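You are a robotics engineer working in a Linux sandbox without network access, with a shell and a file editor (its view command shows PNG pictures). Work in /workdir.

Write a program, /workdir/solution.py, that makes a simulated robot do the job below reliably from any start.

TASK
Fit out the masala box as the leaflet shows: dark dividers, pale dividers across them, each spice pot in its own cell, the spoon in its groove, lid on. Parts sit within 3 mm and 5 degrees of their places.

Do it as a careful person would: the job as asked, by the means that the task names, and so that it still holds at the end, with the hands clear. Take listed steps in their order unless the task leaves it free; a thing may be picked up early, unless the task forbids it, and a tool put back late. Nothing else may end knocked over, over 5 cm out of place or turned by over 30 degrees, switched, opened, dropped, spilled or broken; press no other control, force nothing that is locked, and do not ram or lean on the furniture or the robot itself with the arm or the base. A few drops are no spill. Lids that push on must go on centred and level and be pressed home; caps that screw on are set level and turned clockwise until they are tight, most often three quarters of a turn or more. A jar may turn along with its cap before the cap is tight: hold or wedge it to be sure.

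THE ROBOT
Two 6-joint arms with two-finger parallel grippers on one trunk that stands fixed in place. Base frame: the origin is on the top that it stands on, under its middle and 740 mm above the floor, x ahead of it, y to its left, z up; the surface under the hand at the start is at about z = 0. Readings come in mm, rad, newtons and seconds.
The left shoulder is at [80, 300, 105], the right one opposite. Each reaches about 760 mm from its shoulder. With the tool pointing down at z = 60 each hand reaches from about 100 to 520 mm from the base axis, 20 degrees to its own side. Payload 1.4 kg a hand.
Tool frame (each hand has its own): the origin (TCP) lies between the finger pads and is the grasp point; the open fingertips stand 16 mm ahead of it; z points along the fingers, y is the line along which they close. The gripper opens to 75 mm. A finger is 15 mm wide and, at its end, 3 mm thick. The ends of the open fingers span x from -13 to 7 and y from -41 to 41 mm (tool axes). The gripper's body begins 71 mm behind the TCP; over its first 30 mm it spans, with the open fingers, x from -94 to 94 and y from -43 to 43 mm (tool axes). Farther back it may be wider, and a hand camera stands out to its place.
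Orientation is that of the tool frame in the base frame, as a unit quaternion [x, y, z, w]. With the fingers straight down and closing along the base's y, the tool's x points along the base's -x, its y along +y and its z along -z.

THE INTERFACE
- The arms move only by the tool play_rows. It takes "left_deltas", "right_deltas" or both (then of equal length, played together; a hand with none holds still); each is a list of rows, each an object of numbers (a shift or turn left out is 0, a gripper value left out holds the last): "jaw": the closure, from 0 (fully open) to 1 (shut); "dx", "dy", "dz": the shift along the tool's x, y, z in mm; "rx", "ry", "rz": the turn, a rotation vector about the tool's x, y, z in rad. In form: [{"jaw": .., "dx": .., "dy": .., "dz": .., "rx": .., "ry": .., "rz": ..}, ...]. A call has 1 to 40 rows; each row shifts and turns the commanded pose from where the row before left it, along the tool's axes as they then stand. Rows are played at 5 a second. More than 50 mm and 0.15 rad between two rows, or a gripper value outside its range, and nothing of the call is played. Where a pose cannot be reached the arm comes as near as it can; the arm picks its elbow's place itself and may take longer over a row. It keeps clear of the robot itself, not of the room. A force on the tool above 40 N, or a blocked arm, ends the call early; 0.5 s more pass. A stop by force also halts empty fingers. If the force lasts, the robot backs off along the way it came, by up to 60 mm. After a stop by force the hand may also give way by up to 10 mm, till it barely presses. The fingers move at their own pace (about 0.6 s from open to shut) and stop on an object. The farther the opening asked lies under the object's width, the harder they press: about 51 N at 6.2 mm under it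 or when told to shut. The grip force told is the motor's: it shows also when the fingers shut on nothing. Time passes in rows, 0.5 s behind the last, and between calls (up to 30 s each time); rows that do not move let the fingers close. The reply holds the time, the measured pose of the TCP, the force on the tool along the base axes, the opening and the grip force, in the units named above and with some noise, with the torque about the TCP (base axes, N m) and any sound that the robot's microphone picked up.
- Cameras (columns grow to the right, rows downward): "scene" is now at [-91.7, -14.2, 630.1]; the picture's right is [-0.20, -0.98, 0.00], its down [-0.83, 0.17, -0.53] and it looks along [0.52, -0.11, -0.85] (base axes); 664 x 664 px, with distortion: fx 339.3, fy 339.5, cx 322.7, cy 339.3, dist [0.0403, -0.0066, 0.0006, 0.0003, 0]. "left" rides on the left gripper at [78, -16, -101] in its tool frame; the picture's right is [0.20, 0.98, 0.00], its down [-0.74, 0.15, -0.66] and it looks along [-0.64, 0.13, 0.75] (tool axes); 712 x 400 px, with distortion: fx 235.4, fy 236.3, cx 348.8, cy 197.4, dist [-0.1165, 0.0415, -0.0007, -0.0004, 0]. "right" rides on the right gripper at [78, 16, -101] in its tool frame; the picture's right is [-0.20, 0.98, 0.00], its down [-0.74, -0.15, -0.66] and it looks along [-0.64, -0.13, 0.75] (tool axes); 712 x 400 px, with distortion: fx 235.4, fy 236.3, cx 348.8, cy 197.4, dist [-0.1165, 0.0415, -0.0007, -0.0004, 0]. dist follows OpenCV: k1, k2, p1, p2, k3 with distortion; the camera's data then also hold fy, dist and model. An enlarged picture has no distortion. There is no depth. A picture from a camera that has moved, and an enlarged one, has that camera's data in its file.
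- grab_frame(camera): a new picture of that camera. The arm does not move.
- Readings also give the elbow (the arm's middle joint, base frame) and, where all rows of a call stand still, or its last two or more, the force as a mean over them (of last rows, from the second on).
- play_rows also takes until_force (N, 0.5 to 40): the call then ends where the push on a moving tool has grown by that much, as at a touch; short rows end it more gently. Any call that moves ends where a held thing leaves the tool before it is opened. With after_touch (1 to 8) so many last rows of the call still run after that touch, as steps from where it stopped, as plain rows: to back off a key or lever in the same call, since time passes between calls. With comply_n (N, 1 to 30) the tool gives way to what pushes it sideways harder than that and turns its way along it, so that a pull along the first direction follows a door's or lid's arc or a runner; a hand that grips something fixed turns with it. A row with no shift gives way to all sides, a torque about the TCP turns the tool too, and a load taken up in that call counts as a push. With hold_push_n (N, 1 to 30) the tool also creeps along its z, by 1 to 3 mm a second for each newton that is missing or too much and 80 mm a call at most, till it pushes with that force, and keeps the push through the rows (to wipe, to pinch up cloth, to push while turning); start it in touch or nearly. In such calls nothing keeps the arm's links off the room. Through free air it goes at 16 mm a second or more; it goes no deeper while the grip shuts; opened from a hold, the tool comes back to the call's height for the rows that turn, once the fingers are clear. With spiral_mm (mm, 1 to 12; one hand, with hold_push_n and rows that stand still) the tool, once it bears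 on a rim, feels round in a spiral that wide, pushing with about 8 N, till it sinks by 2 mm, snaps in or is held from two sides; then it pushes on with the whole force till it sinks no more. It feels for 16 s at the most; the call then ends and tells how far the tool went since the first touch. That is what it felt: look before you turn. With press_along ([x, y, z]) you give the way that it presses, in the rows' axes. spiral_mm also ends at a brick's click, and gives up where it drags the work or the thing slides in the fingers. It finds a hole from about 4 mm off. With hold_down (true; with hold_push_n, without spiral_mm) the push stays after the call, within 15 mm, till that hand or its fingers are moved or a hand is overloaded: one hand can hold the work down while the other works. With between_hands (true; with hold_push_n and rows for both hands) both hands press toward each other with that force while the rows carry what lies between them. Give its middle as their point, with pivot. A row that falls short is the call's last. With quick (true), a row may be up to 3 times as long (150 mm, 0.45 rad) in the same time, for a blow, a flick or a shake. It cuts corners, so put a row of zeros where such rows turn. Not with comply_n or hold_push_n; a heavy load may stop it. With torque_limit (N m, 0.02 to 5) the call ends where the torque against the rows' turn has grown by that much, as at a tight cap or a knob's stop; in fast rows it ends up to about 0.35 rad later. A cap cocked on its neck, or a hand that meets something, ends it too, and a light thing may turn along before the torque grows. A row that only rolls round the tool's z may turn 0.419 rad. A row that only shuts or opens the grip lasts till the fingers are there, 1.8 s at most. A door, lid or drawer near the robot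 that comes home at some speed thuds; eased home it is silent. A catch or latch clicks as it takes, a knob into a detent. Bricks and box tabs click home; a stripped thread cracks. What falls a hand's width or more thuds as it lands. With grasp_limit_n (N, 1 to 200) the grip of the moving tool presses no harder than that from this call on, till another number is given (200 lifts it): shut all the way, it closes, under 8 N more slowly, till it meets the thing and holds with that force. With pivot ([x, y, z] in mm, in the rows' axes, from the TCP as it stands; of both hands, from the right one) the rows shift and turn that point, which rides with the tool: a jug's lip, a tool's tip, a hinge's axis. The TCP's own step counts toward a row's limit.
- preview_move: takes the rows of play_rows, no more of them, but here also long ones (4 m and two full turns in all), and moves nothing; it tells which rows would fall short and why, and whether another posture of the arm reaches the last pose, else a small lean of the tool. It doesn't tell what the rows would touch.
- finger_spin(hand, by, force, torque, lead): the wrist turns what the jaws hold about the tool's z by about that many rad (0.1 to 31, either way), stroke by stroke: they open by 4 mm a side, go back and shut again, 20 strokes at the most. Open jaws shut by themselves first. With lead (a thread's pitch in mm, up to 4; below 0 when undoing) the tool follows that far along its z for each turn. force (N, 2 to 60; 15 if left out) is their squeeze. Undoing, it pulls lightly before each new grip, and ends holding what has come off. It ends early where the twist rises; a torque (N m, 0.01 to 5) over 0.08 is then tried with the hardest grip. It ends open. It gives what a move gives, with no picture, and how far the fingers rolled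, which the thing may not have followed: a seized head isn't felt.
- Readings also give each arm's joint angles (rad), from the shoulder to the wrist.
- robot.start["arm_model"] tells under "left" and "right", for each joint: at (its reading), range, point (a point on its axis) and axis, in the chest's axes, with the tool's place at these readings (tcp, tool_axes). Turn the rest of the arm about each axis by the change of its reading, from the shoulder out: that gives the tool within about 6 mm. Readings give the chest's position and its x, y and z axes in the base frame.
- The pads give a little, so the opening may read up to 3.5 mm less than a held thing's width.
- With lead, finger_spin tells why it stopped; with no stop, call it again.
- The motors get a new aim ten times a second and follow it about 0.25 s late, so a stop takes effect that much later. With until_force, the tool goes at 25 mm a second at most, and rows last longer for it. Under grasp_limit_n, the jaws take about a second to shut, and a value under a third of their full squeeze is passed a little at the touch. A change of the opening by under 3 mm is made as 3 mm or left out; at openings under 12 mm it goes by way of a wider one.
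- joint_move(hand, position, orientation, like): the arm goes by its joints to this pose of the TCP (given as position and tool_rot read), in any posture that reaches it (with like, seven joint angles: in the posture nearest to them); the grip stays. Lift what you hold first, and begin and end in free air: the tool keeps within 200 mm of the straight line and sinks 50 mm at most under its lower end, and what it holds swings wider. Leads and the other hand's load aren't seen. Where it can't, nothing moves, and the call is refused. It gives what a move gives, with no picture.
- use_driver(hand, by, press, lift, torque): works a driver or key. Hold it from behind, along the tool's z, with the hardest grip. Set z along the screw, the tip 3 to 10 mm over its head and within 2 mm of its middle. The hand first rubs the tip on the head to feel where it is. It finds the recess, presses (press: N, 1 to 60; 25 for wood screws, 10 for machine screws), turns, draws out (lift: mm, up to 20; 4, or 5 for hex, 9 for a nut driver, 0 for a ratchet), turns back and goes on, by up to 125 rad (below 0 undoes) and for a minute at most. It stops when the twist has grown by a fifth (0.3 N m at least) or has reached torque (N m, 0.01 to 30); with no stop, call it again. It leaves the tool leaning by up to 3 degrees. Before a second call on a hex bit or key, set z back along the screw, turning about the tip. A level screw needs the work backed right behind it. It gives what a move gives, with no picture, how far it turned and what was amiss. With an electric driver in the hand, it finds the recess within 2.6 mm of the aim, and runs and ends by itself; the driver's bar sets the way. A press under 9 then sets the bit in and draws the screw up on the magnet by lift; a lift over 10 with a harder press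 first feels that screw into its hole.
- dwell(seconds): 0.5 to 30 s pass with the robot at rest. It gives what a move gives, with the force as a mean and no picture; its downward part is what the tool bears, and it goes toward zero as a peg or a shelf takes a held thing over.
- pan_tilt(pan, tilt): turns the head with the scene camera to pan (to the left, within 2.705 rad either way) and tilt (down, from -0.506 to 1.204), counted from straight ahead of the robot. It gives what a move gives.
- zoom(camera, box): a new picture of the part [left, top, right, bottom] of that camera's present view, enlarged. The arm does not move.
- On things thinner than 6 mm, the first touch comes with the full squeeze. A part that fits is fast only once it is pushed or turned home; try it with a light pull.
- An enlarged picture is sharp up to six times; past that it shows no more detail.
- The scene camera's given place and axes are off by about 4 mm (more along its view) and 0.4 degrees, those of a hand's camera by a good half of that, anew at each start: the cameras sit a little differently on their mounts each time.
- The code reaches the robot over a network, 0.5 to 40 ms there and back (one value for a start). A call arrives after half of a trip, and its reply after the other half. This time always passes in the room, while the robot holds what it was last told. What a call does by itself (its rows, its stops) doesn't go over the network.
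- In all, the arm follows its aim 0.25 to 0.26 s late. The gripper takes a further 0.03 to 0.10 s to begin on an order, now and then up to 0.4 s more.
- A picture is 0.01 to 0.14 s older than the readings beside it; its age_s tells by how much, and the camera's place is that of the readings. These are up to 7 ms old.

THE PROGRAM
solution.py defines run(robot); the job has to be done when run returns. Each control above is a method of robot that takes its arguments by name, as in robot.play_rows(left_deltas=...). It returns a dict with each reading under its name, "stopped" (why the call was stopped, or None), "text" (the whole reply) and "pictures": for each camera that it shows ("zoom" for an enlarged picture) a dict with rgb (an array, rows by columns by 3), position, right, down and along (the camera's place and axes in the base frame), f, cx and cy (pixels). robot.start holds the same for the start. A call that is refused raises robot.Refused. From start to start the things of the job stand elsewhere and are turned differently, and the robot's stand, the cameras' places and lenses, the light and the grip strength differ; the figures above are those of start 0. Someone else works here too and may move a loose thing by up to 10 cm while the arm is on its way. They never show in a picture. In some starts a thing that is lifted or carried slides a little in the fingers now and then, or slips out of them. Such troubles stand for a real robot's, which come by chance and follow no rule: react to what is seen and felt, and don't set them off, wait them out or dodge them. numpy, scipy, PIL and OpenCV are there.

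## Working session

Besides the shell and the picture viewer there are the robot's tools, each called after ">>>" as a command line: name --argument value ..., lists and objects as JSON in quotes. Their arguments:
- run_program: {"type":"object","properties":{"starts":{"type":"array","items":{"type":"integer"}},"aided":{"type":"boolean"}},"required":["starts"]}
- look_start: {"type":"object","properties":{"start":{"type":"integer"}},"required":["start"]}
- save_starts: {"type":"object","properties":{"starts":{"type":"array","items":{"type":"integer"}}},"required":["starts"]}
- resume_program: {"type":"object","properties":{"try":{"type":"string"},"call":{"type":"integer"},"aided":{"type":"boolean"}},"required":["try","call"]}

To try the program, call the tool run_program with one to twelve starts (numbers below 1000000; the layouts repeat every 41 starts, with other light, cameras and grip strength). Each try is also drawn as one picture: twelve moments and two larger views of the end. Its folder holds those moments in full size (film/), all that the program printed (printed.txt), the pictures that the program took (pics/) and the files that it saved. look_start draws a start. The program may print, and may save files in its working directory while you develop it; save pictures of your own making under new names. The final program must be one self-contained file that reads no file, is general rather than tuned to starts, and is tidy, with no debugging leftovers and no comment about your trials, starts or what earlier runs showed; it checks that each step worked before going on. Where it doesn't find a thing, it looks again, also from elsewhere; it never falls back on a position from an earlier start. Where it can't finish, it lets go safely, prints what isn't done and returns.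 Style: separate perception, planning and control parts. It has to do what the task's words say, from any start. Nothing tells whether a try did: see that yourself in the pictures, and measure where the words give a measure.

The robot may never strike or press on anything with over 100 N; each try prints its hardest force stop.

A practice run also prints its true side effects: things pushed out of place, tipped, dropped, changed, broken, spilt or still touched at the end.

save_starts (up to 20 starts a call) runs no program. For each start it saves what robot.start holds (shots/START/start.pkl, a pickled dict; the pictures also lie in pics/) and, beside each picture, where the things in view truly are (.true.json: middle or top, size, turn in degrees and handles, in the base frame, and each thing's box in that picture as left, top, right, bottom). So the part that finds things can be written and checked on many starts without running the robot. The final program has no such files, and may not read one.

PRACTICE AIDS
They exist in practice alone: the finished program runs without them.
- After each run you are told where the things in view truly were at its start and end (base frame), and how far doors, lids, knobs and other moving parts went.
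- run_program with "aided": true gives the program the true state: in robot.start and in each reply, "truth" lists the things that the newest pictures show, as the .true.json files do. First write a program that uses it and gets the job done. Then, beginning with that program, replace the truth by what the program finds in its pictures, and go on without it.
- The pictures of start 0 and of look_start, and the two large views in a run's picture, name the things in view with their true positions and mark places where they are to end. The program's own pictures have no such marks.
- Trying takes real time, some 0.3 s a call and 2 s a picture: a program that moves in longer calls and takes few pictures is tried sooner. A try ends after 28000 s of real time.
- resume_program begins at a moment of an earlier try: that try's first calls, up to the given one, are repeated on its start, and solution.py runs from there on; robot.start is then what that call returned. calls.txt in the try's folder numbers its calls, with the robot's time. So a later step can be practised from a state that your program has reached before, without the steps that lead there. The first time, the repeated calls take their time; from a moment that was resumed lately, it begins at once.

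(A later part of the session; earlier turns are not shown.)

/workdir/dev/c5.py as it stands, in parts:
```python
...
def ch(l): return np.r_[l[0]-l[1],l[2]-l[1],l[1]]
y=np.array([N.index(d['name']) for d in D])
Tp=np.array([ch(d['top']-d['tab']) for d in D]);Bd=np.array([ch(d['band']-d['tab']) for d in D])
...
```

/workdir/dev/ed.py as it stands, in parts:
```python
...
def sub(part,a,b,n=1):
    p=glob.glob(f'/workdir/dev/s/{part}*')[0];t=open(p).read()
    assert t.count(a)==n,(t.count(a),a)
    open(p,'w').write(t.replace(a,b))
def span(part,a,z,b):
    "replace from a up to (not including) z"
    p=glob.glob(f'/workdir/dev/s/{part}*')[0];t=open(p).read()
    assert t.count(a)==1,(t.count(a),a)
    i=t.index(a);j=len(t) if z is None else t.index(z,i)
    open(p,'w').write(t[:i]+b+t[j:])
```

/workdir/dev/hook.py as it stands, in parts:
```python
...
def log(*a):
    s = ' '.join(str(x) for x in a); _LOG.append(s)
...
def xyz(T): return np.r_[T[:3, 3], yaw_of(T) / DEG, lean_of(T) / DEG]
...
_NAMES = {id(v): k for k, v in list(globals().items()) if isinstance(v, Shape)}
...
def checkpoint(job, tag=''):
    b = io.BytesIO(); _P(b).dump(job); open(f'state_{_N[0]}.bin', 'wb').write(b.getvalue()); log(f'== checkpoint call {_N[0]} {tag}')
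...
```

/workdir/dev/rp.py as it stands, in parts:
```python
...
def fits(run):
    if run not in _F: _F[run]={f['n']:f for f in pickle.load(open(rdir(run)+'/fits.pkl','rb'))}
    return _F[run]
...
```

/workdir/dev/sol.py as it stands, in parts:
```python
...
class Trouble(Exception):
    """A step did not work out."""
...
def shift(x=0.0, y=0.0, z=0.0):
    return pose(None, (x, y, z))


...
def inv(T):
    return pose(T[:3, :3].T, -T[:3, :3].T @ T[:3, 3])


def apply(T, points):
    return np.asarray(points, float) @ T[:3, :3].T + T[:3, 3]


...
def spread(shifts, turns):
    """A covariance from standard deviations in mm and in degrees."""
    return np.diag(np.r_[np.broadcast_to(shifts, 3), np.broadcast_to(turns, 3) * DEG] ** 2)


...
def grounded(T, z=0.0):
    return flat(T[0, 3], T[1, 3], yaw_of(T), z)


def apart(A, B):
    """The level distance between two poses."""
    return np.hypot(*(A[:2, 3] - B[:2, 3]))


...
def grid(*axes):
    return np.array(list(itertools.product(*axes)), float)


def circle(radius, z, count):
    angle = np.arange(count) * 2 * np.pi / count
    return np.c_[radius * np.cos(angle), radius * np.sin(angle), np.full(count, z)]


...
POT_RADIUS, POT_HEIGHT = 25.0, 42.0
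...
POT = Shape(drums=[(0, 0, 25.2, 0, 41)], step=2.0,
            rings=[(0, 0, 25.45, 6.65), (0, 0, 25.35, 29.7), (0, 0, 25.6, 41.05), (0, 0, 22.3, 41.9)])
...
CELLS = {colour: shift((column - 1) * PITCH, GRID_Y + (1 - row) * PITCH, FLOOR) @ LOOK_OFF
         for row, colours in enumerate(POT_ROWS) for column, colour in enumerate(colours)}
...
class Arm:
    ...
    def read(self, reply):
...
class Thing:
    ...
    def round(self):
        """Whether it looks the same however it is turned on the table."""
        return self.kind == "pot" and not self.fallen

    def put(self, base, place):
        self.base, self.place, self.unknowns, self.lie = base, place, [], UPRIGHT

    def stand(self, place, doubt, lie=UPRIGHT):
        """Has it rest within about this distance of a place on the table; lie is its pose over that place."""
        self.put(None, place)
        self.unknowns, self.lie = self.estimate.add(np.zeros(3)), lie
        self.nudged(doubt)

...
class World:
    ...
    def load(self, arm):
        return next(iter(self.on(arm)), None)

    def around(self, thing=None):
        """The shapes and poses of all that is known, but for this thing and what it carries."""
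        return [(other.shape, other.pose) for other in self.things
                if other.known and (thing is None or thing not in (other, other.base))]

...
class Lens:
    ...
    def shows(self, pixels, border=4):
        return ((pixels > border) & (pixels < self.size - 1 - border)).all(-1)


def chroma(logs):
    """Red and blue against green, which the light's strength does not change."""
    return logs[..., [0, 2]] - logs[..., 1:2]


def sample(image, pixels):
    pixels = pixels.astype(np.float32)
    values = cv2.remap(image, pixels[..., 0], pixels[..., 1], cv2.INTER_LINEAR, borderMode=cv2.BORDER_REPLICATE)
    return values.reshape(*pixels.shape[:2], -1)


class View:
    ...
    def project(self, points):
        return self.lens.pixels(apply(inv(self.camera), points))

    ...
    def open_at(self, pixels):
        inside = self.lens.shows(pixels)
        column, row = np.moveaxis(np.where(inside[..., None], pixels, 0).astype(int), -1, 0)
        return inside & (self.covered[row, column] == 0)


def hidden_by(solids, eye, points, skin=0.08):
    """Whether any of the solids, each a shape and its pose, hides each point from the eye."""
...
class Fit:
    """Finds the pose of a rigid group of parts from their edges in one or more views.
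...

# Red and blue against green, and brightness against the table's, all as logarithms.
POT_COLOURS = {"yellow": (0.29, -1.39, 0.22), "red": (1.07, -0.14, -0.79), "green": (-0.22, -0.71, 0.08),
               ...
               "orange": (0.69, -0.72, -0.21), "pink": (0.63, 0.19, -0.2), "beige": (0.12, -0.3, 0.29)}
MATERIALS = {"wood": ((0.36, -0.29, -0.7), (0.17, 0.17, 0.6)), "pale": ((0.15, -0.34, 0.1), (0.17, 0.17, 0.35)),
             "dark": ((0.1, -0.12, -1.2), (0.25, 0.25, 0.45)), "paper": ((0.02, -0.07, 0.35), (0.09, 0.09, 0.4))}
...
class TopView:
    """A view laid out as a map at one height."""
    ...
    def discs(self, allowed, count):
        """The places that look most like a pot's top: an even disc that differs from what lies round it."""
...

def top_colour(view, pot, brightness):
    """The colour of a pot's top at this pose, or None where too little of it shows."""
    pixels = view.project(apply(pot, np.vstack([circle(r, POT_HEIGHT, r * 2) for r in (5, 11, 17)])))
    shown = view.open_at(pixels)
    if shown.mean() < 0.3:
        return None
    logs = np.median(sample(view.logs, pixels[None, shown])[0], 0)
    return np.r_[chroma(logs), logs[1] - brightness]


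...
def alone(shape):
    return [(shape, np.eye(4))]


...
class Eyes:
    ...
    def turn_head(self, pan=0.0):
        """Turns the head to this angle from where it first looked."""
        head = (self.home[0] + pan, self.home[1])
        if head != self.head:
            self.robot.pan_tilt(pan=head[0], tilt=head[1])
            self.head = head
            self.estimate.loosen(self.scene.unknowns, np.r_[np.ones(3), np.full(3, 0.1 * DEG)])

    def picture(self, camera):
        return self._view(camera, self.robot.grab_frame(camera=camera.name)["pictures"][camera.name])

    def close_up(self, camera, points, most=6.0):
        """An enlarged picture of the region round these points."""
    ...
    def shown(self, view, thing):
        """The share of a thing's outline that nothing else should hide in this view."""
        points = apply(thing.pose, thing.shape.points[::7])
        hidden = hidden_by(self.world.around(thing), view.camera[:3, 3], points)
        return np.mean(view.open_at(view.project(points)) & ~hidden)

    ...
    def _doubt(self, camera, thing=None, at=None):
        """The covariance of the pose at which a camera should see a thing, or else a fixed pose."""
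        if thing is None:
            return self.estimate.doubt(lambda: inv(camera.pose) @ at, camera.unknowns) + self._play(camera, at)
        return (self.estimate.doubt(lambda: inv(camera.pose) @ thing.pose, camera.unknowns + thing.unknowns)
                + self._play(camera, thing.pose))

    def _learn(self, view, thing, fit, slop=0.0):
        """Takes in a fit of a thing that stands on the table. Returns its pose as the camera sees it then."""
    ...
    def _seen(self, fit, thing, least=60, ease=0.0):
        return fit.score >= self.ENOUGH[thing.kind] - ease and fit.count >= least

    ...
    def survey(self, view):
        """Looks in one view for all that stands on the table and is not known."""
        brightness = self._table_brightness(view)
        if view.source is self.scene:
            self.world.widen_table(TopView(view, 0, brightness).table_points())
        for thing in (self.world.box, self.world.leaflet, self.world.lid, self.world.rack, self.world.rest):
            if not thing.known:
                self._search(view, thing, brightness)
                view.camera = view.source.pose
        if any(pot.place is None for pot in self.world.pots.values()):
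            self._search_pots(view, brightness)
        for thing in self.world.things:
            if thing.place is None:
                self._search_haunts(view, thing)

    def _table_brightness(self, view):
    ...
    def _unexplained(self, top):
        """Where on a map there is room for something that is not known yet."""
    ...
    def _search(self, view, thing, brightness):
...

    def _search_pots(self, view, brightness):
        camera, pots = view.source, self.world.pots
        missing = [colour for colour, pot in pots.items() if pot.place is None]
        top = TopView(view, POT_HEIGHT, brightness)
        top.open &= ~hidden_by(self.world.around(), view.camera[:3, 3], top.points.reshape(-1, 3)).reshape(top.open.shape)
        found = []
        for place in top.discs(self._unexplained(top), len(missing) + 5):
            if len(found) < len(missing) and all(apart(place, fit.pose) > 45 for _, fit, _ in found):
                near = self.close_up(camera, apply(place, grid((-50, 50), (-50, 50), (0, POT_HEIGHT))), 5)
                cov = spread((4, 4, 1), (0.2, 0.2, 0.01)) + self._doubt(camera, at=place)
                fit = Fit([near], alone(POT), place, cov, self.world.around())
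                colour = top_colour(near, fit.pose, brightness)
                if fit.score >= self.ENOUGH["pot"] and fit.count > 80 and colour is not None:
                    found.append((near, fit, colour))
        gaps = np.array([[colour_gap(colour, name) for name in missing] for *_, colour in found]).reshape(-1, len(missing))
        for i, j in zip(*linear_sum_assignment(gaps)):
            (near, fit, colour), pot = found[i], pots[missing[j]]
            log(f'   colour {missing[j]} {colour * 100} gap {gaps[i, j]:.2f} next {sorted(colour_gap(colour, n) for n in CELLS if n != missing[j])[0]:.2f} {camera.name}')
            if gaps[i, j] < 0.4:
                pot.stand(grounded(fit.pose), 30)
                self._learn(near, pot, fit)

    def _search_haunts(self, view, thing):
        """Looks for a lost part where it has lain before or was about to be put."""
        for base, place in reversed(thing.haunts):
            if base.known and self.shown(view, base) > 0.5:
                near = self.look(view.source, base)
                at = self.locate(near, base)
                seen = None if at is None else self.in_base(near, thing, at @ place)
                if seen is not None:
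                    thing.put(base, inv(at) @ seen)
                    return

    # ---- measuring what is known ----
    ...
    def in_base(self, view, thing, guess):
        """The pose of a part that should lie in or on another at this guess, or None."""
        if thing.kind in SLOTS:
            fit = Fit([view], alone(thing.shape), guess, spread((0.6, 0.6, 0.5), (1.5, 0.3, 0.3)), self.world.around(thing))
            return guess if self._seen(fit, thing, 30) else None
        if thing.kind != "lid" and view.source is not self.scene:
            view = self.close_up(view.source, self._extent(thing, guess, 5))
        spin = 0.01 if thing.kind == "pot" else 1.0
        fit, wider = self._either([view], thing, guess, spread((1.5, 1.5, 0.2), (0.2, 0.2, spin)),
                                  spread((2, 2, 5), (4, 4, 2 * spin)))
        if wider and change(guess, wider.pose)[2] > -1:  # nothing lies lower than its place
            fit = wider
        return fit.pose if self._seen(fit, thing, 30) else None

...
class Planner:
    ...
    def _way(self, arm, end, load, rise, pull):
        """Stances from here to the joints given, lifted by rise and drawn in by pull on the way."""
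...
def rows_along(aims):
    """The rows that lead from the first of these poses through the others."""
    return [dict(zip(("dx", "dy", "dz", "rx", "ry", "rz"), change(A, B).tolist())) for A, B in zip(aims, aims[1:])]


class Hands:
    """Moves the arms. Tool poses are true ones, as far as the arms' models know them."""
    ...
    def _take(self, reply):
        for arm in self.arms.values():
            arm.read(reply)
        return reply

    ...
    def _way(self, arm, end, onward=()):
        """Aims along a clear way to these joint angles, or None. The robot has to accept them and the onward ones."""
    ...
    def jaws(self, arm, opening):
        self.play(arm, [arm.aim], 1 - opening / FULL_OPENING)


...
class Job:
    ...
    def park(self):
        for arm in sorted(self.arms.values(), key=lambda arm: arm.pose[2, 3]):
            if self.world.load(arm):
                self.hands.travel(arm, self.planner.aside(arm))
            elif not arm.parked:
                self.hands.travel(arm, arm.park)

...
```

```bash
cd /workdir/dev; cp -r s s_022; cat ed.py mk.py build.sh; sed -i "s/^y=np.array/import sys\nif len(sys.argv)>1:\n  D=[d for d in D if not np.isnan(d['whole'][0])]\n  for d in D: d['tab']=d['whole']\ny=np.array/" c5.py; python3 c5.py w | head -3; python3 - <<'E'
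import pickle
F=pickle.load(open('/workdir/runs/022_start33/fits.pkl','rb'))
print([t for t in F[-1]['truth'] if 'lid' in t['name'] or 'red' in t['name']])
E
```

```text
import glob
def sub(part,a,b,n=1):
    p=glob.glob(f'/workdir/dev/s/{part}*')[0];t=open(p).read()
    assert t.count(a)==n,(t.count(a),a)
    open(p,'w').write(t.replace(a,b))
def span(part,a,z,b):
    "replace from a up to (not including) z"
    p=glob.glob(f'/workdir/dev/s/{part}*')[0];t=open(p).read()
    assert t.count(a)==1,(t.count(a),a)
    i=t.index(a);j=len(t) if z is None else t.index(z,i)
    open(p,'w').write(t[:i]+b+t[j:])
# usage: mk.py [experiment.py] [run_dir call]   -> writes /workdir/solution.py (development build)
import sys,glob,base64,zlib
src=''.join(open(f).read() for f in sorted(glob.glob('/workdir/dev/s/*.py')))
open('/workdir/dev/sol.py','w').write(src)
out=src+open('/workdir/dev/hook.py').read()
if len(sys.argv)>1: out+='\n'+open(sys.argv[1]).read()
if len(sys.argv)>3:
    b=open(f'/workdir/runs/{sys.argv[2]}/state_{sys.argv[3]}.bin','rb').read()
    out+=f"\nSTATE={base64.b64encode(zlib.compress(b)).decode()!r},{sys.argv[3]}\n"
compile(out,'s','exec');open('/workdir/solution.py','w').write(out)
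#!/bin/sh
cd /workdir/dev; cat s/*.py > sol.py
{'yellow': [0.52, -1.3, -0.13], 'red': [1.27, -0.09, -1.3], 'green': [0.04, -0.62, -0.2], 'black': [0.29, -0.02, -1.26], 'white': [0.24, -0.01, 0.04], 'brown': [0.55, -0.3, -0.72], 'orange': [0.88, -0.69, -0.71], 'pink': [0.81, 0.22, -0.63], 'beige': [0.34, -0.23, -0.17]}
band 1588 wrong 0 own [0.9  2.03 3.71 5.63] other [4.32 4.73 5.23 7.93] margin [0.75 0.95 1.26 1.32 1.39 1.41 1.57 1.67]
top 1600 wrong 17 own [1.16 1.94 5.04 9.83] other [2.34 4.7  5.44 7.82] margin [-5.2  -5.18 -5.13 -5.   -2.77 -2.48 -1.83 -1.82]
[{'name': 'red chilli pot', 'centre': [481.0, -65.0, 27.0], 'size': [50.0, 50.0, 42.0], 'yaw': 16.0, 'tilt': 0, 'foot_top_z': [6.0, 48.0]}, {'name': 'glazed masala box lid', 'centre': [429.0, -225.0, 58.0], 'size': [196.0, 228.0, 56.0], 'yaw': 31.0, 'tilt': 12, 'foot_top_z': [0.0, 116.0]}]
```

```bash
cd /workdir/dev; cat > e.py <<'E'
from ed import *
span('45','# Red and blue against green, and brightness against','MATERIALS =','''# Red and blue against green, and brightness, all as logarithms. The pots' bands are counted from the table beside them.
POT_COLOURS = {"yellow": (0.52, -1.3, -0.1), "red": (1.27, -0.09, -1.23), "green": (0.04, -0.62, -0.14),
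               "black": (0.29, -0.03, -1.22), "white": (0.24, -0.01, 0.08), "brown": (0.55, -0.3, -0.69),
               "orange": (0.88, -0.69, -0.69), "pink": (0.81, 0.22, -0.59), "beige": (0.34, -0.23, -0.1)}
''')
span('45','def top_colour(',None,'''def band_colour(view, pot, others):
    """The colour of the band of a pot at this pose, or None where too little shows. Its top may glare."""
    eye = view.camera[:3, 3]
    band = np.vstack([circle(25.5, z, 48) for z in (11, 15, 21, 25)])
    sight = apply(inv(pot), eye) - band
    band = apply(pot, band[(band * sight)[:, :2].sum(1) > 0.12 * 25.5 * np.linalg.norm(sight, axis=1)])
    table = np.vstack([circle(radius, 0, 40) for radius in (38, 46, 54, 62)]) + pot[:3, 3] * (1, 1, 0)
    band, table = (view.project(points)[view.open_at(view.project(points)) & ~hidden_by(others, eye, points)]
                   for points in (band, table))
    table = table[view.foreign[tuple(table.astype(int).T[::-1])] < 0.1]
    if min(len(band), len(table)) < 8:
        return None
    logs = np.median(sample(view.logs, band[None])[0], 0) - np.median(sample(view.logs, table[None])[0], 0)
    return np.r_[chroma(logs), logs[1]]


def colour_gap(colour, name):
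    """How far a colour lies from a band's, in units of its usual scatter."""
    middle = np.array(POT_COLOURS[name])
    scatter = np.r_[0.03 + (0.07, 0.11) * np.abs(middle - POT_COLOURS["white"])[:2], 0.14]
    return np.linalg.norm((colour - middle) / scatter, axis=-1)


def colour_name(colour):
    """The pot whose band has this colour, or None if that is not plain."""
    (gap, name), (next_gap, _) = sorted((colour_gap(colour, name), name) for name in POT_COLOURS)[:2]
    return name if gap < 5.5 and next_gap - gap > 0.8 else None
''')
span('50','    def _search_pots(','    def _search_haunts','''    def _search_pots(self, view, brightness):
        camera, pots = view.source, self.world.pots
        top = TopView(view, POT_HEIGHT, brightness)
        top.open &= ~hidden_by(self.world.around(), view.camera[:3, 3], top.points.reshape(-1, 3)).reshape(top.open.shape)
        found = []
        for place in top.discs(self._unexplained(top), sum(not pot.known for pot in pots.values()) + 5):
            if not all(pot.known for pot in pots.values()) and all(apart(place, other) > 45 for other in found):
                near = self.close_up(camera, apply(place, grid((-50, 50), (-50, 50), (0, POT_HEIGHT))), 5)
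                cov = spread((4, 4, 1), (0.2, 0.2, 0.01)) + self._doubt(camera, at=place)
                fit = Fit([near], alone(POT), place, cov, self.world.around())
                colour = band_colour(near, fit.pose, self.world.around())
                if fit.score >= self.ENOUGH["pot"] and fit.count > 80 and colour is not None:
                    found.append(fit.pose)
                    pot = pots.get(colour_name(colour))
                    log(f'   colour {colour_name(colour)} {colour * 100} gaps {np.sort([colour_gap(colour, n) for n in CELLS])[:2]} {camera.name}')
                    if pot is not None and not isinstance(pot.base, Arm):
                        pot.stand(grounded(fit.pose), 30)
                        self._learn(near, pot, fit)

''')
sub('50','''        for thing in (self.world.box, self.world.leaflet, self.world.lid, self.world.rack, self.world.rest):
            if not thing.known:
                self._search(view, thing, brightness)
                view.camera = view.source.pose
        if any(pot.place is None for pot in self.world.pots.values()):
            self._search_pots(view, brightness)
        for thing in self.world.things:
            if thing.place is None:
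                self._search_haunts(view, thing)
''','''        for thing in (self.world.box, self.world.leaflet, self.world.lid, self.world.rack, self.world.rest):
            self._search_haunts(view, thing)
            if not thing.known:
                self._search(view, thing, brightness)
                view.camera = view.source.pose
        if any(pot.place is None for pot in self.world.pots.values()):
            self._search_pots(view, brightness)
        for thing in self.world.things:
            self._search_haunts(view, thing)
''')
sub('50','''            if base.known and self.shown(view, base) > 0.5:
''','''            if thing.place is None and base.known and self.shown(view, base) > 0.5:
''')
sub('50','''                    thing.put(base, inv(at) @ seen)
                    return
''','''                    thing.put(base, inv(at) @ seen)
''')
sub('50','''            fit = wider
        return fit.pose if self._seen(fit, thing, 30) else None''','''            fit = wider
        return fit.pose if self._seen(fit, thing, 30, 0.1 * (thing.kind == "lid")) else None''')
E
python3 e.py; sh build.sh; grep -n "linear_sum" s/*.py; grep -h "^   fit.* LID " ../runs/02[12]*/log.txt | awk '{print substr($3,4,3)}' | sort | uniq -c | tr '\n' ' '
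```

```text
s/10_geometry.py:15:from scipy.optimize import linear_sum_assignment
      7 0.0      82 0.1      53 0.2      39 0.3      14 0.4      43 0.5     280 0.6     199 0.7       3 0.8 
```

```bash
cd /workdir/dev; python3 - <<'E'
from ed import *
sub('50','if pot is not None and not isinstance(pot.base, Arm):','if pot is not None and not pot.known:')
sub('10','from scipy.optimize import linear_sum_assignment\n','')
import pickle,glob,numpy as np
on=[];off=[]
for d in sorted(glob.glob('/workdir/runs/02[12]*')):
  for f in pickle.load(open(d+'/fits.pkl','rb')):
    if f['name']=='LID' and abs(f['guess'][2,3]-24)<3 and f['starts'] in(60,250) and f['truth']:
        t=[t for t in f['truth'] if 'lid' in t['name']]
        if t: (on if abs(t[0]['centre'][2]-52)<2 else off).append(round(f['score'],2))
print(np.percentile(on,[0,5,50]),len(on),sorted(off)[-8:],len(off))
E
cat > x/drop.py <<'E'
# drops loads in travel, to see where they come to lie
import random
_RND = random.Random()
_DROPS = []
_travel0 = Hands.travel
def _travel(s, arm, end, opening=None):
    w = s.planner.world; load = w.load(arm)
    if load is not None and load.kind in ('pot', 'lid') and not getattr(load, 'dropped', 0) and _RND.random() < (CHANCE if load.kind == 'pot' else 1):
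        aims = s._way(arm, end)
        if aims and len(aims) > 4:
            load.dropped = 1; k = _RND.randint(0, min(len(aims) - 3, 30))
            rows = rows_along([arm.aim, *aims[:k + 3]]); rows[k]['jaw'] = 1 - (arm.opening + 8) / 75
            s._take(s.robot.play_rows(**{f'{arm.hand}_deltas': rows})); arm.aim = aims[len(rows) - 1]
            s.jaws(arm, 0)
            key = load.name.split()[0]; t = [t for t in _TRUTH[0] if key in t['name'].split()]
            log(f'!! TROUBLE DROP {load.name} {k}/{len(aims)} held at {xyz(load.pose).round()} now {t and (t[0]["centre"], t[0]["tilt"])}')
            raise Trouble('dropped')
    return _travel0(s, arm, end, opening)
Hands.travel = _travel
CHANCE = 0.7
E
cat > x/drop1.py <<'E'
exec(open('x/drop.py').read()) if False else None
E
rm x/drop1.py; cat > x/d1.py <<'E'
class Skip(Exception): pass
_bring0 = Job.bring
_stock0 = Job.take_stock
def _stock(s):
    lost = [t for t in s.world.things if getattr(t, 'dropped', 0) == 1]
    if not lost: return _stock0(s)
    t = lost[0]; t.dropped = 2
    s.park(); s.eyes.turn_head(); cam = s.eyes.scene
    views = [s.eyes.picture(cam), s.eyes.close_up(cam, t.last_seen[:3, 3] * (1, 1, 0) + grid((-150, 150), (-150, 150), (0, 60)))]
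    tr = [x for x in _TRUTH[0] if t.name.split()[0] in x['name'].split()]
    if tr: views.append(s.eyes.close_up(cam, tr[0]['centre'] + grid((-50, 50), (-50, 50), (-20, 20)) * (1 if t.kind == 'pot' else 3), 5))
    _DROPS.append(dict(name=t.name, last=t.last_seen, truth=tr and tr[0], all=_TRUTH[0], views=[(v.idx, v.camera.copy(), cv2.imencode('.png', v.covered)[1].tobytes(), v.tc) for v in views], others=[(_NAMES.get(id(a)), T) for a, T in s.world.around()], call=_N[0]))
    pickle.dump(_DROPS, open('drops.pkl', 'wb')); checkpoint(s, 'dropped ' + t.name)
    log('!! TROUBLE REST', t.name, tr and (tr[0]['centre'], tr[0]['tilt'], tr[0]['foot_top_z']))
    if tr and tr[0]['tilt'] < 2 and tr[0]['foot_top_z'][0] < 1: return _stock0(s)
    t.skip = 1
    if tr and t.kind == 'pot': t.put(None, shift(*tr[0]['centre'][:2], tr[0]['centre'][2] - 19))
    s.troubled = False
    raise Skip
Job.take_stock = _stock
def _bring(s, thing, target):
    if getattr(thing, 'skip', 0): return
    try: _bring0(s, thing, target)
    except Skip: pass
Job.bring = _bring
Job.ROUNDS = 1; Job.ATTEMPTS = 4
_complete0 = Job.complete
def _complete(s, p):
    try: _complete0(s, p)
    except Trouble: pass
Job.complete = _complete
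E
cat x/drop.py x/d1.py > x/dd.py; python3 mk.py x/dd.py
```

```text
[0.52 0.56 0.66] 136 [np.float64(0.7), np.float64(0.7)] 2
```

>>> run_program --starts '[77,78,79,80,42,43,45,46,47,48]' --aided true

```text
start 77: the program ran to its end; ended at 525 s after 570 calls; force stops 0; side effects: masala cumin is still touched; picture: runs/023_start77/film.png
truly, at the start (base frame, mm): wooden masala box middle [428.0, 51.0, 17.0], turned -91.0 degrees; dark divider middle [377.0, 318.0, 19.0], turned 8.0 degrees; pale divider middle [384.0, 263.0, 19.0], turned 8.0 degrees; dark divider middle [380.0, 290.0, 19.0], turned 8.0 degrees; pale divider middle [388.0, 235.0, 19.0], turned 8.0 degrees; yellow turmeric pot middle [210.0, -294.0, 21.0], turned -17.0 degrees; red chilli pot middle [602.0, 371.0, 21.0], turned 174.0 degrees; green cardamom pot middle [248.0, -64.0, 21.0], turned 155.0 degrees; black mustard pot middle [143.0, 94.0, 21.0], turned 154.0 degrees; white salt pot middle [478.0, 493.0, 21.0], turned 16.0 degrees; brown cumin pot middle [335.0, -114.0, 21.0], turned -82.0 degrees; orange mace pot middle [91.0, 7.0, 21.0], turned 99.0 degrees; pink rose petal pot middle [279.0, 393.0, 21.0], turned 13.0 degrees; beige sesame pot middle [377.0, 415.0, 21.0], turned -96.0 degrees; little wooden spice spoon middle [237.0, 94.0, 16.0], turned -97.0 degrees; glazed masala box lid middle [419.0, -288.0, 28.0], turned 0.0 degrees
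truly, at the end (base frame, mm): wooden masala box middle [420.0, 7.0, 17.0], turned -94.0 degrees; dark divider middle [466.0, 4.0, 19.0], turned -94.0 degrees; pale divider middle [434.0, -23.0, 19.0], turned -4.0 degrees; dark divider middle [407.0, 8.0, 19.0], turned -94.0 degrees; pale divider middle [438.0, 35.0, 19.0], turned -4.0 degrees; yellow turmeric pot middle [498.0, 60.0, 27.0], turned 55.0 degrees; red chilli pot middle [494.0, 3.0, 27.0], turned 114.0 degrees; green cardamom pot middle [430.0, -53.0, 37.0], turned 134.0 degrees; black mustard pot middle [440.0, 63.0, 27.0], turned -180.0 degrees; white salt pot middle [436.0, 5.0, 27.0], turned -62.0 degrees; brown cumin pot middle [183.0, -532.0, 134.0], turned -104.0 degrees; orange mace pot middle [91.0, 7.0, 21.0], turned 99.0 degrees; pink rose petal pot middle [279.0, 393.0, 21.0], turned 13.0 degrees; beige sesame pot middle [377.0, 415.0, 21.0], turned -96.0 degrees; little wooden spice spoon middle [237.0, 94.0, 16.0], turned -97.0 degrees; glazed masala box lid middle [419.0, -288.0, 28.0], turned 0.0 degrees
TypeError: 'NoneType' object is not subscriptable
calls 570 real 995s

start 78: the program ran to its end; ended at 1017 s after 1090 calls; force stops 0; side effects: masala rose on the floor; picture: runs/023_start78/film.png
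truly, at the start (base frame, mm): wooden masala box middle [441.0, 44.0, 17.0], turned -1.0 degrees; dark divider middle [408.0, 297.0, 19.0], turned 24.0 degrees; pale divider middle [430.0, 246.0, 19.0], turned 24.0 degrees; dark divider middle [419.0, 271.0, 19.0], turned 24.0 degrees; pale divider middle [441.0, 220.0, 19.0], turned 24.0 degrees; yellow turmeric pot middle [145.0, -35.0, 21.0], turned -103.0 degrees; red chilli pot middle [229.0, 232.0, 21.0], turned -101.0 degrees; green cardamom pot middle [217.0, -114.0, 21.0], turned -6.0 degrees; black mustard pot middle [296.0, -35.0, 21.0], turned 5.0 degrees; white salt pot middle [392.0, 386.0, 21.0], turned -172.0 degrees; brown cumin pot middle [182.0, -218.0, 21.0], turned -160.0 degrees; orange mace pot middle [161.0, 420.0, 21.0], turned -101.0 degrees; pink rose petal pot middle [607.0, 359.0, 21.0], turned -155.0 degrees; beige sesame pot middle [461.0, 518.0, 21.0], turned 78.0 degrees; little wooden spice spoon middle [282.0, 125.0, 16.0], turned -80.0 degrees; glazed masala box lid middle [399.0, -236.0, 28.0], turned -2.0 degrees
truly, at the end (base frame, mm): wooden masala box middle [443.0, 45.0, 17.0], turned 0.0 degrees; dark divider middle [443.0, 90.0, 19.0], turned 0.0 degrees; pale divider middle [472.0, 61.0, 19.0], turned -90.0 degrees; dark divider middle [443.0, 32.0, 19.0], turned 0.0 degrees; pale divider middle [414.0, 61.0, 19.0], turned -90.0 degrees; yellow turmeric pot middle [385.0, 118.0, 27.0], turned -134.0 degrees; red chilli pot middle [441.0, 117.0, 27.0], turned -148.0 degrees; green cardamom pot middle [499.0, 120.0, 27.0], turned 74.0 degrees; black mustard pot middle [383.0, 63.0, 27.0], turned -58.0 degrees; white salt pot middle [511.0, 232.0, 21.0], turned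 169.0 degrees; brown cumin pot middle [444.0, 6.0, 31.0], turned -178.0 degrees; orange mace pot middle [407.0, 102.0, 69.0], turned -147.0 degrees; pink rose petal pot middle [-63.0, -273.0, -719.0], turned 117.0 degrees; beige sesame pot middle [461.0, 518.0, 21.0], turned 78.0 degrees; little wooden spice spoon middle [443.0, -47.0, 24.0], turned 0.0 degrees; glazed masala box lid middle [455.0, -60.0, 54.0], turned 1.0 degrees
Not in place: lid, white pot, brown pot, orange pot, pink pot, beige pot.
calls 1090 real 1898s

start 79: the program ran to its end; ended at 635 s after 676 calls; force stops 0; side effects: none; picture: runs/023_start79/film.png
truly, at the start (base frame, mm): wooden masala box middle [389.0, 44.0, 17.0], turned -88.0 degrees; dark divider middle [421.0, 265.0, 19.0], turned -8.0 degrees; pale divider middle [414.0, 209.0, 19.0], turned -8.0 degrees; dark divider middle [417.0, 237.0, 19.0], turned -8.0 degrees; pale divider middle [410.0, 181.0, 19.0], turned -8.0 degrees; yellow turmeric pot middle [137.0, -205.0, 21.0], turned -28.0 degrees; red chilli pot middle [243.0, 262.0, 21.0], turned 86.0 degrees; green cardamom pot middle [224.0, -156.0, 21.0], turned -165.0 degrees; black mustard pot middle [157.0, 220.0, 21.0], turned -75.0 degrees; white salt pot middle [395.0, 349.0, 21.0], turned -47.0 degrees; brown cumin pot middle [135.0, -52.0, 21.0], turned 4.0 degrees; orange mace pot middle [586.0, 453.0, 21.0], turned -161.0 degrees; pink rose petal pot middle [329.0, 486.0, 21.0], turned -113.0 degrees; beige sesame pot middle [496.0, 340.0, 21.0], turned 145.0 degrees; little wooden spice spoon middle [239.0, 54.0, 16.0], turned -87.0 degrees; glazed masala box lid middle [406.0, -193.0, 28.0], turned 2.0 degrees
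truly, at the end (base frame, mm): wooden masala box middle [389.0, 44.0, 17.0], turned -88.0 degrees; dark divider middle [434.0, 45.0, 19.0], turned -88.0 degrees; pale divider middle [406.0, 15.0, 19.0], turned 2.0 degrees; dark divider middle [376.0, 43.0, 19.0], turned -88.0 degrees; pale divider middle [404.0, 73.0, 19.0], turned 2.0 degrees; yellow turmeric pot middle [170.0, -158.0, 25.0], turned 120.0 degrees; red chilli pot middle [401.0, 172.0, 30.0], turned 72.0 degrees; green cardamom pot middle [465.0, -12.0, 27.0], turned -149.0 degrees; black mustard pot middle [404.0, 102.0, 27.0], turned 2.0 degrees; white salt pot middle [418.0, 286.0, 25.0], turned -78.0 degrees; brown cumin pot middle [248.0, -88.0, 25.0], turned 105.0 degrees; orange mace pot middle [520.0, 271.0, 25.0], turned 0.0 degrees; pink rose petal pot middle [346.0, 43.0, 27.0], turned 118.0 degrees; beige sesame pot middle [529.0, 175.0, 25.0], turned 3.0 degrees; little wooden spice spoon middle [233.0, 42.0, 16.0], turned -139.0 degrees; glazed masala box lid middle [417.0, -113.0, 57.0], turned 34.0 degrees
Not in place: lid, spoon, yellow pot, red pot, white pot, brown pot, orange pot, beige pot.
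calls 676 real 1075s

start 80: the program ran to its end; ended at 698 s after 750 calls; force stops 0; side effects: none; picture: runs/023_start80/film.png
truly, at the start (base frame, mm): wooden masala box middle [373.0, -26.0, 17.0], turned -93.0 degrees; dark divider middle [417.0, 210.0, 19.0], turned 26.0 degrees; pale divider middle [441.0, 159.0, 19.0], turned 26.0 degrees; dark divider middle [429.0, 185.0, 19.0], turned 26.0 degrees; pale divider middle [453.0, 134.0, 19.0], turned 26.0 degrees; yellow turmeric pot middle [168.0, -200.0, 21.0], turned 177.0 degrees; red chilli pot middle [280.0, 129.0, 21.0], turned 19.0 degrees; black mustard pot middle [360.0, 357.0, 21.0], turned 77.0 degrees; white salt pot middle [270.0, 239.0, 21.0], turned 151.0 degrees; brown cumin pot middle [373.0, -196.0, 21.0], turned 26.0 degrees; orange mace pot middle [153.0, -5.0, 21.0], turned 6.0 degrees; pink rose petal pot middle [275.0, 339.0, 21.0], turned 89.0 degrees; beige sesame pot middle [599.0, 280.0, 21.0], turned 33.0 degrees; little wooden spice spoon middle [218.0, -64.0, 16.0], turned -94.0 degrees; glazed masala box lid middle [385.0, -414.0, 28.0], turned -120.0 degrees; divider rest middle [435.0, 172.0, 8.0], turned -64.0 degrees
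truly, at the end (base frame, mm): 
Not in place: lid, spoon, red pot, black pot, orange pot, pink pot.
calls 750 real 1153s

start 42: the program ran to its end; ended at 682 s after 704 calls; force stops 0; side effects: none; picture: runs/023_start42/film.png
truly, at the start (base frame, mm): wooden masala box middle [327.0, -53.0, 17.0], turned -89.0 degrees; dark divider middle [414.0, 191.0, 19.0], turned -13.0 degrees; pale divider middle [401.0, 136.0, 19.0], turned -13.0 degrees; dark divider middle [407.0, 164.0, 19.0], turned -13.0 degrees; pale divider middle [395.0, 109.0, 19.0], turned -13.0 degrees; yellow turmeric pot middle [100.0, -148.0, 21.0], turned -101.0 degrees; red chilli pot middle [469.0, 402.0, 21.0], turned -67.0 degrees; green cardamom pot middle [221.0, -394.0, 21.0], turned -97.0 degrees; black mustard pot middle [142.0, 70.0, 21.0], turned -172.0 degrees; white salt pot middle [306.0, 318.0, 21.0], turned 24.0 degrees; brown cumin pot middle [218.0, -488.0, 21.0], turned 103.0 degrees; orange mace pot middle [229.0, 464.0, 21.0], turned -94.0 degrees; pink rose petal pot middle [199.0, 154.0, 21.0], turned 26.0 degrees; beige sesame pot middle [548.0, 279.0, 21.0], turned 4.0 degrees; little wooden spice spoon middle [166.0, -69.0, 16.0], turned -83.0 degrees; glazed masala box lid middle [390.0, -327.0, 28.0], turned 4.0 degrees
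truly, at the end (base frame, mm): wooden masala box middle [327.0, -51.0, 17.0], turned -89.0 degrees; dark divider middle [373.0, -50.0, 19.0], turned -89.0 degrees; pale divider middle [344.0, -80.0, 19.0], turned 1.0 degrees; dark divider middle [314.0, -51.0, 19.0], turned -89.0 degrees; pale divider middle [343.0, -21.0, 19.0], turned 1.0 degrees; yellow turmeric pot middle [400.0, 9.0, 27.0], turned -56.0 degrees; red chilli pot middle [401.0, -46.0, 37.0], turned -73.0 degrees; green cardamom pot middle [402.0, -108.0, 38.0], turned -116.0 degrees; black mustard pot middle [342.0, 6.0, 27.0], turned 130.0 degrees; white salt pot middle [344.0, -51.0, 27.0], turned -21.0 degrees; brown cumin pot middle [344.0, -108.0, 27.0], turned -107.0 degrees; orange mace pot middle [285.0, 7.0, 27.0], turned 70.0 degrees; pink rose petal pot middle [286.0, -53.0, 27.0], turned -4.0 degrees; beige sesame pot middle [285.0, -109.0, 27.0], turned -41.0 degrees; little wooden spice spoon middle [237.0, -53.0, 24.0], turned -89.0 degrees; glazed masala box lid middle [421.0, -211.0, 58.0], turned -13.0 degrees
Not in place: lid, red pot, green pot.
calls 704 real 1097s

start 43: the program ran to its end; ended at 652 s after 701 calls; force stops 0; side effects: none; picture: runs/023_start43/film.png
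truly, at the start (base frame, mm): wooden masala box middle [387.0, 135.0, 17.0], turned -85.0 degrees; dark divider middle [348.0, 388.0, 19.0], turned 19.0 degrees; pale divider middle [366.0, 335.0, 19.0], turned 19.0 degrees; dark divider middle [357.0, 361.0, 19.0], turned 19.0 degrees; pale divider middle [375.0, 308.0, 19.0], turned 19.0 degrees; yellow turmeric pot middle [170.0, 293.0, 21.0], turned -31.0 degrees; red chilli pot middle [151.0, 491.0, 21.0], turned -130.0 degrees; green cardamom pot middle [183.0, -150.0, 21.0], turned -56.0 degrees; white salt pot middle [280.0, 585.0, 21.0], turned 166.0 degrees; brown cumin pot middle [213.0, 16.0, 21.0], turned 64.0 degrees; orange mace pot middle [97.0, 101.0, 21.0], turned 75.0 degrees; pink rose petal pot middle [583.0, 502.0, 21.0], turned -134.0 degrees; beige sesame pot middle [303.0, 484.0, 21.0], turned -87.0 degrees; little wooden spice spoon middle [199.0, 189.0, 16.0], turned -127.0 degrees; glazed masala box lid middle [473.0, -235.0, 28.0], turned -81.0 degrees; divider rest middle [361.0, 348.0, 8.0], turned -71.0 degrees
truly, at the end (base frame, mm): wooden masala box middle [386.0, 137.0, 17.0], turned -84.0 degrees; dark divider middle [431.0, 141.0, 19.0], turned -84.0 degrees; pale divider middle [405.0, 110.0, 19.0], turned 6.0 degrees; dark divider middle [373.0, 136.0, 19.0], turned -84.0 degrees; pale divider middle [400.0, 167.0, 19.0], turned 6.0 degrees; yellow turmeric pot middle [456.0, 201.0, 27.0], turned -8.0 degrees; red chilli pot middle [263.0, 358.0, 21.0], turned 176.0 degrees; green cardamom pot middle [467.0, 87.0, 27.0], turned -6.0 degrees; black mustard pot middle [398.0, 194.0, 27.0], turned 7.0 degrees; white salt pot middle [402.0, 139.0, 27.0], turned 67.0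 degrees; brown cumin pot middle [408.0, 82.0, 27.0], turned 85.0 degrees; orange mace pot middle [339.0, 191.0, 27.0], turned 151.0 degrees; pink rose petal pot middle [345.0, 133.0, 27.0], turned -98.0 degrees; beige sesame pot middle [400.0, 311.0, 29.0], turned 153.0 degrees; little wooden spice spoon middle [295.0, 129.0, 24.0], turned -84.0 degrees; glazed masala box lid middle [387.0, 138.0, 52.0], turned -84.0 degrees
Not in place: red pot, beige pot.
calls 701 real 1070s

start 45: the program ran to its end; ended at 642 s after 645 calls; force stops 0; side effects: none; picture: runs/023_start45/film.png
truly, at the start (base frame, mm): wooden masala box middle [401.0, -223.0, 17.0], turned -160.0 degrees; dark divider middle [399.0, 71.0, 19.0], turned 14.0 degrees; pale divider middle [413.0, 16.0, 19.0], turned 14.0 degrees; dark divider middle [406.0, 44.0, 19.0], turned 14.0 degrees; pale divider middle [420.0, -11.0, 19.0], turned 14.0 degrees; yellow turmeric pot middle [166.0, -436.0, 21.0], turned 91.0 degrees; red chilli pot middle [218.0, 158.0, 21.0], turned 100.0 degrees; green cardamom pot middle [258.0, -458.0, 21.0], turned 169.0 degrees; black mustard pot middle [149.0, -70.0, 21.0], turned 97.0 degrees; white salt pot middle [443.0, 307.0, 21.0], turned -35.0 degrees; brown cumin pot middle [183.0, -320.0, 21.0], turned 93.0 degrees; orange mace pot middle [160.0, 70.0, 21.0], turned 147.0 degrees; pink rose petal pot middle [307.0, 207.0, 21.0], turned -136.0 degrees; beige sesame pot middle [496.0, 151.0, 21.0], turned -10.0 degrees; little wooden spice spoon middle [213.0, -146.0, 16.0], turned -98.0 degrees; glazed masala box lid middle [491.0, -528.0, 28.0], turned -101.0 degrees
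truly, at the end (base frame, mm): wooden masala box middle [400.0, -223.0, 17.0], turned -160.0 degrees; dark divider middle [415.0, -265.0, 19.0], turned 20.0 degrees; pale divider middle [379.0, -247.0, 19.0], turned -70.0 degrees; dark divider middle [396.0, -211.0, 19.0], turned 20.0 degrees; pale divider middle [433.0, -228.0, 19.0], turned -70.0 degrees; yellow turmeric pot middle [480.0, -273.0, 27.0], turned 82.0 degrees; red chilli pot middle [500.0, -44.0, 25.0], turned -37.0 degrees; green cardamom pot middle [370.0, -312.0, 27.0], turned -143.0 degrees; black mustard pot middle [459.0, -220.0, 27.0], turned 138.0 degrees; white salt pot middle [406.0, -238.0, 27.0], turned -88.0 degrees; brown cumin pot middle [270.0, -322.0, 25.0], turned 109.0 degrees; orange mace pot middle [441.0, -166.0, 27.0], turned -163.0 degrees; pink rose petal pot middle [289.0, 91.0, 25.0], turned 27.0 degrees; beige sesame pot middle [332.0, -203.0, 27.0], turned -23.0 degrees; little wooden spice spoon middle [369.0, -137.0, 24.0], turned -160.0 degrees; glazed masala box lid middle [381.0, -307.0, 77.0], turned -17.0 degrees
Not in place: lid, red pot, brown pot, pink pot.
calls 645 real 1012s

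start 46: the program ran to its end; ended at 1056 s after 899 calls; force stops 0; side effects: none; picture: runs/023_start46/film.png
truly, at the start (base frame, mm): wooden masala box middle [374.0, -259.0, 17.0], turned -85.0 degrees; dark divider middle [400.0, 76.0, 19.0], turned 3.0 degrees; pale divider middle [402.0, 21.0, 19.0], turned 3.0 degrees; dark divider middle [401.0, 49.0, 19.0], turned 3.0 degrees; pale divider middle [404.0, -7.0, 19.0], turned 3.0 degrees; yellow turmeric pot middle [174.0, -274.0, 21.0], turned -5.0 degrees; red chilli pot middle [171.0, 83.0, 21.0], turned -108.0 degrees; green cardamom pot middle [114.0, -137.0, 21.0], turned -173.0 degrees; black mustard pot middle [444.0, -82.0, 21.0], turned -158.0 degrees; white salt pot middle [278.0, 311.0, 21.0], turned -78.0 degrees; brown cumin pot middle [189.0, -364.0, 21.0], turned 92.0 degrees; orange mace pot middle [173.0, -21.0, 21.0], turned -180.0 degrees; pink rose petal pot middle [341.0, 161.0, 21.0], turned 85.0 degrees; beige sesame pot middle [429.0, 147.0, 21.0], turned 140.0 degrees; little wooden spice spoon middle [199.0, -121.0, 16.0], turned -112.0 degrees; glazed masala box lid middle [400.0, -511.0, 28.0], turned 79.0 degrees
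truly, at the end (base frame, mm): wooden masala box middle [376.0, -258.0, 17.0], turned -85.0 degrees; dark divider middle [421.0, -254.0, 19.0], turned 95.0 degrees; pale divider middle [394.0, -285.0, 19.0], turned 5.0 degrees; dark divider middle [363.0, -259.0, 19.0], turned 95.0 degrees; pale divider middle [389.0, -228.0, 19.0], turned 5.0 degrees; yellow turmeric pot middle [394.0, -257.0, 27.0], turned -22.0 degrees; red chilli pot middle [452.0, -251.0, 27.0], turned 81.0 degrees; green cardamom pot middle [455.0, -303.0, 31.0], turned -177.0 degrees; black mustard pot middle [387.0, -200.0, 27.0], turned 177.0 degrees; white salt pot middle [278.0, 311.0, 21.0], turned -78.0 degrees; brown cumin pot middle [398.0, -314.0, 27.0], turned 173.0 degrees; orange mace pot middle [330.0, -203.0, 27.0], turned 94.0 degrees; pink rose petal pot middle [334.0, -260.0, 27.0], turned -57.0 degrees; beige sesame pot middle [340.0, -318.0, 27.0], turned 63.0 degrees; little wooden spice spoon middle [287.0, -265.0, 24.0], turned -86.0 degrees; glazed masala box lid middle [409.0, -537.0, 28.0], turned 90.0 degrees
Not in place: lid, yellow pot, green pot, white pot.
calls 899 real 1950s

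start 47: the program ran to its end; ended at 700 s after 702 calls; force stops 2, the hardest at 43 N; side effects: none; picture: runs/023_start47/film.png
truly, at the start (base frame, mm): wooden masala box middle [409.0, 160.0, 17.0], turned -89.0 degrees; dark divider middle [403.0, 397.0, 19.0], turned 18.0 degrees; pale divider middle [420.0, 343.0, 19.0], turned 18.0 degrees; dark divider middle [411.0, 370.0, 19.0], turned 18.0 degrees; pale divider middle [428.0, 317.0, 19.0], turned 18.0 degrees; yellow turmeric pot middle [134.0, -95.0, 21.0], turned 165.0 degrees; red chilli pot middle [161.0, 231.0, 21.0], turned -172.0 degrees; green cardamom pot middle [141.0, 73.0, 21.0], turned 179.0 degrees; black mustard pot middle [494.0, 631.0, 21.0], turned 99.0 degrees; white salt pot middle [172.0, 570.0, 21.0], turned 166.0 degrees; brown cumin pot middle [258.0, -5.0, 21.0], turned -158.0 degrees; orange mace pot middle [87.0, 458.0, 21.0], turned -16.0 degrees; pink rose petal pot middle [273.0, 392.0, 21.0], turned -106.0 degrees; beige sesame pot middle [583.0, 457.0, 21.0], turned -15.0 degrees; little wooden spice spoon middle [235.0, 211.0, 16.0], turned -73.0 degrees; glazed masala box lid middle [420.0, -100.0, 28.0], turned 0.0 degrees
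truly, at the end (base frame, mm): wooden masala box middle [409.0, 161.0, 17.0], turned -89.0 degrees; dark divider middle [454.0, 162.0, 19.0], turned -89.0 degrees; pale divider middle [426.0, 132.0, 19.0], turned 1.0 degrees; dark divider middle [397.0, 161.0, 19.0], turned -89.0 degrees; pale divider middle [425.0, 190.0, 19.0], turned 1.0 degrees; yellow turmeric pot middle [283.0, -28.0, 25.0], turned 80.0 degrees; red chilli pot middle [368.0, 217.0, 37.0], turned 82.0 degrees; green cardamom pot middle [424.0, 43.0, 38.0], turned -162.0 degrees; black mustard pot middle [425.0, 219.0, 27.0], turned 135.0 degrees; white salt pot middle [427.0, 161.0, 27.0], turned -40.0 degrees; brown cumin pot middle [328.0, 108.0, 55.0], turned -77.0 degrees; orange mace pot middle [369.0, 307.0, 25.0], turned -169.0 degrees; pink rose petal pot middle [369.0, 161.0, 27.0], turned 90.0 degrees; beige sesame pot middle [583.0, 457.0, 21.0], turned -15.0 degrees; little wooden spice spoon middle [166.0, -39.0, 4.0], turned 44.0 degrees; glazed masala box lid middle [420.0, -102.0, 28.0], turned 0.0 degrees
Not in place: lid, spoon, yellow pot, red pot, green pot, brown pot, orange pot, beige pot.
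calls 702 real 1353s

start 48: the program ran to its end; ended at 862 s after 893 calls; force stops 0; side effects: none; picture: runs/023_start48/film.png
truly, at the start (base frame, mm): wooden masala box middle [391.0, -54.0, 17.0], turned -93.0 degrees; dark divider middle [406.0, 182.0, 19.0], turned 12.0 degrees; pale divider middle [417.0, 127.0, 19.0], turned 12.0 degrees; dark divider middle [412.0, 154.0, 19.0], turned 12.0 degrees; pale divider middle [423.0, 100.0, 19.0], turned 12.0 degrees; yellow turmeric pot middle [139.0, -96.0, 21.0], turned 138.0 degrees; red chilli pot middle [513.0, 258.0, 21.0], turned 74.0 degrees; green cardamom pot middle [151.0, -205.0, 21.0], turned 161.0 degrees; black mustard pot middle [237.0, 117.0, 21.0], turned -115.0 degrees; white salt pot middle [337.0, 408.0, 21.0], turned 107.0 degrees; brown cumin pot middle [196.0, -301.0, 21.0], turned 67.0 degrees; orange mace pot middle [129.0, 35.0, 21.0], turned 81.0 degrees; pink rose petal pot middle [329.0, 260.0, 21.0], turned -14.0 degrees; beige sesame pot middle [422.0, 283.0, 21.0], turned 136.0 degrees; little wooden spice spoon middle [231.0, -85.0, 16.0], turned -102.0 degrees; glazed masala box lid middle [420.0, -308.0, 28.0], turned -6.0 degrees
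truly, at the end (base frame, mm): wooden masala box middle [392.0, -54.0, 17.0], turned -93.0 degrees; dark divider middle [437.0, -57.0, 19.0], turned -93.0 degrees; pale divider middle [407.0, -85.0, 19.0], turned -3.0 degrees; dark divider middle [380.0, -54.0, 19.0], turned -93.0 degrees; pale divider middle [410.0, -26.0, 19.0], turned -3.0 degrees; yellow turmeric pot middle [346.0, -111.0, 38.0], turned 150.0 degrees; red chilli pot middle [467.0, -57.0, 27.0], turned 10.0 degrees; green cardamom pot middle [424.0, -207.0, 21.0], turned 29.0 degrees; black mustard pot middle [410.0, 3.0, 27.0], turned -146.0 degrees; white salt pot middle [408.0, -55.0, 27.0], turned 44.0 degrees; brown cumin pot middle [405.0, -113.0, 27.0], turned 145.0 degrees; orange mace pot middle [354.0, 7.0, 27.0], turned -6.0 degrees; pink rose petal pot middle [349.0, -52.0, 27.0], turned -107.0 degrees; beige sesame pot middle [390.0, 77.0, 25.0], turned 123.0 degrees; little wooden spice spoon middle [303.0, -55.0, 24.0], turned -93.0 degrees; glazed masala box lid middle [432.0, -114.0, 73.0], turned 61.0 degrees
Not in place: lid, spoon, yellow pot, green pot, beige pot.
calls 893 real 1384s
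```

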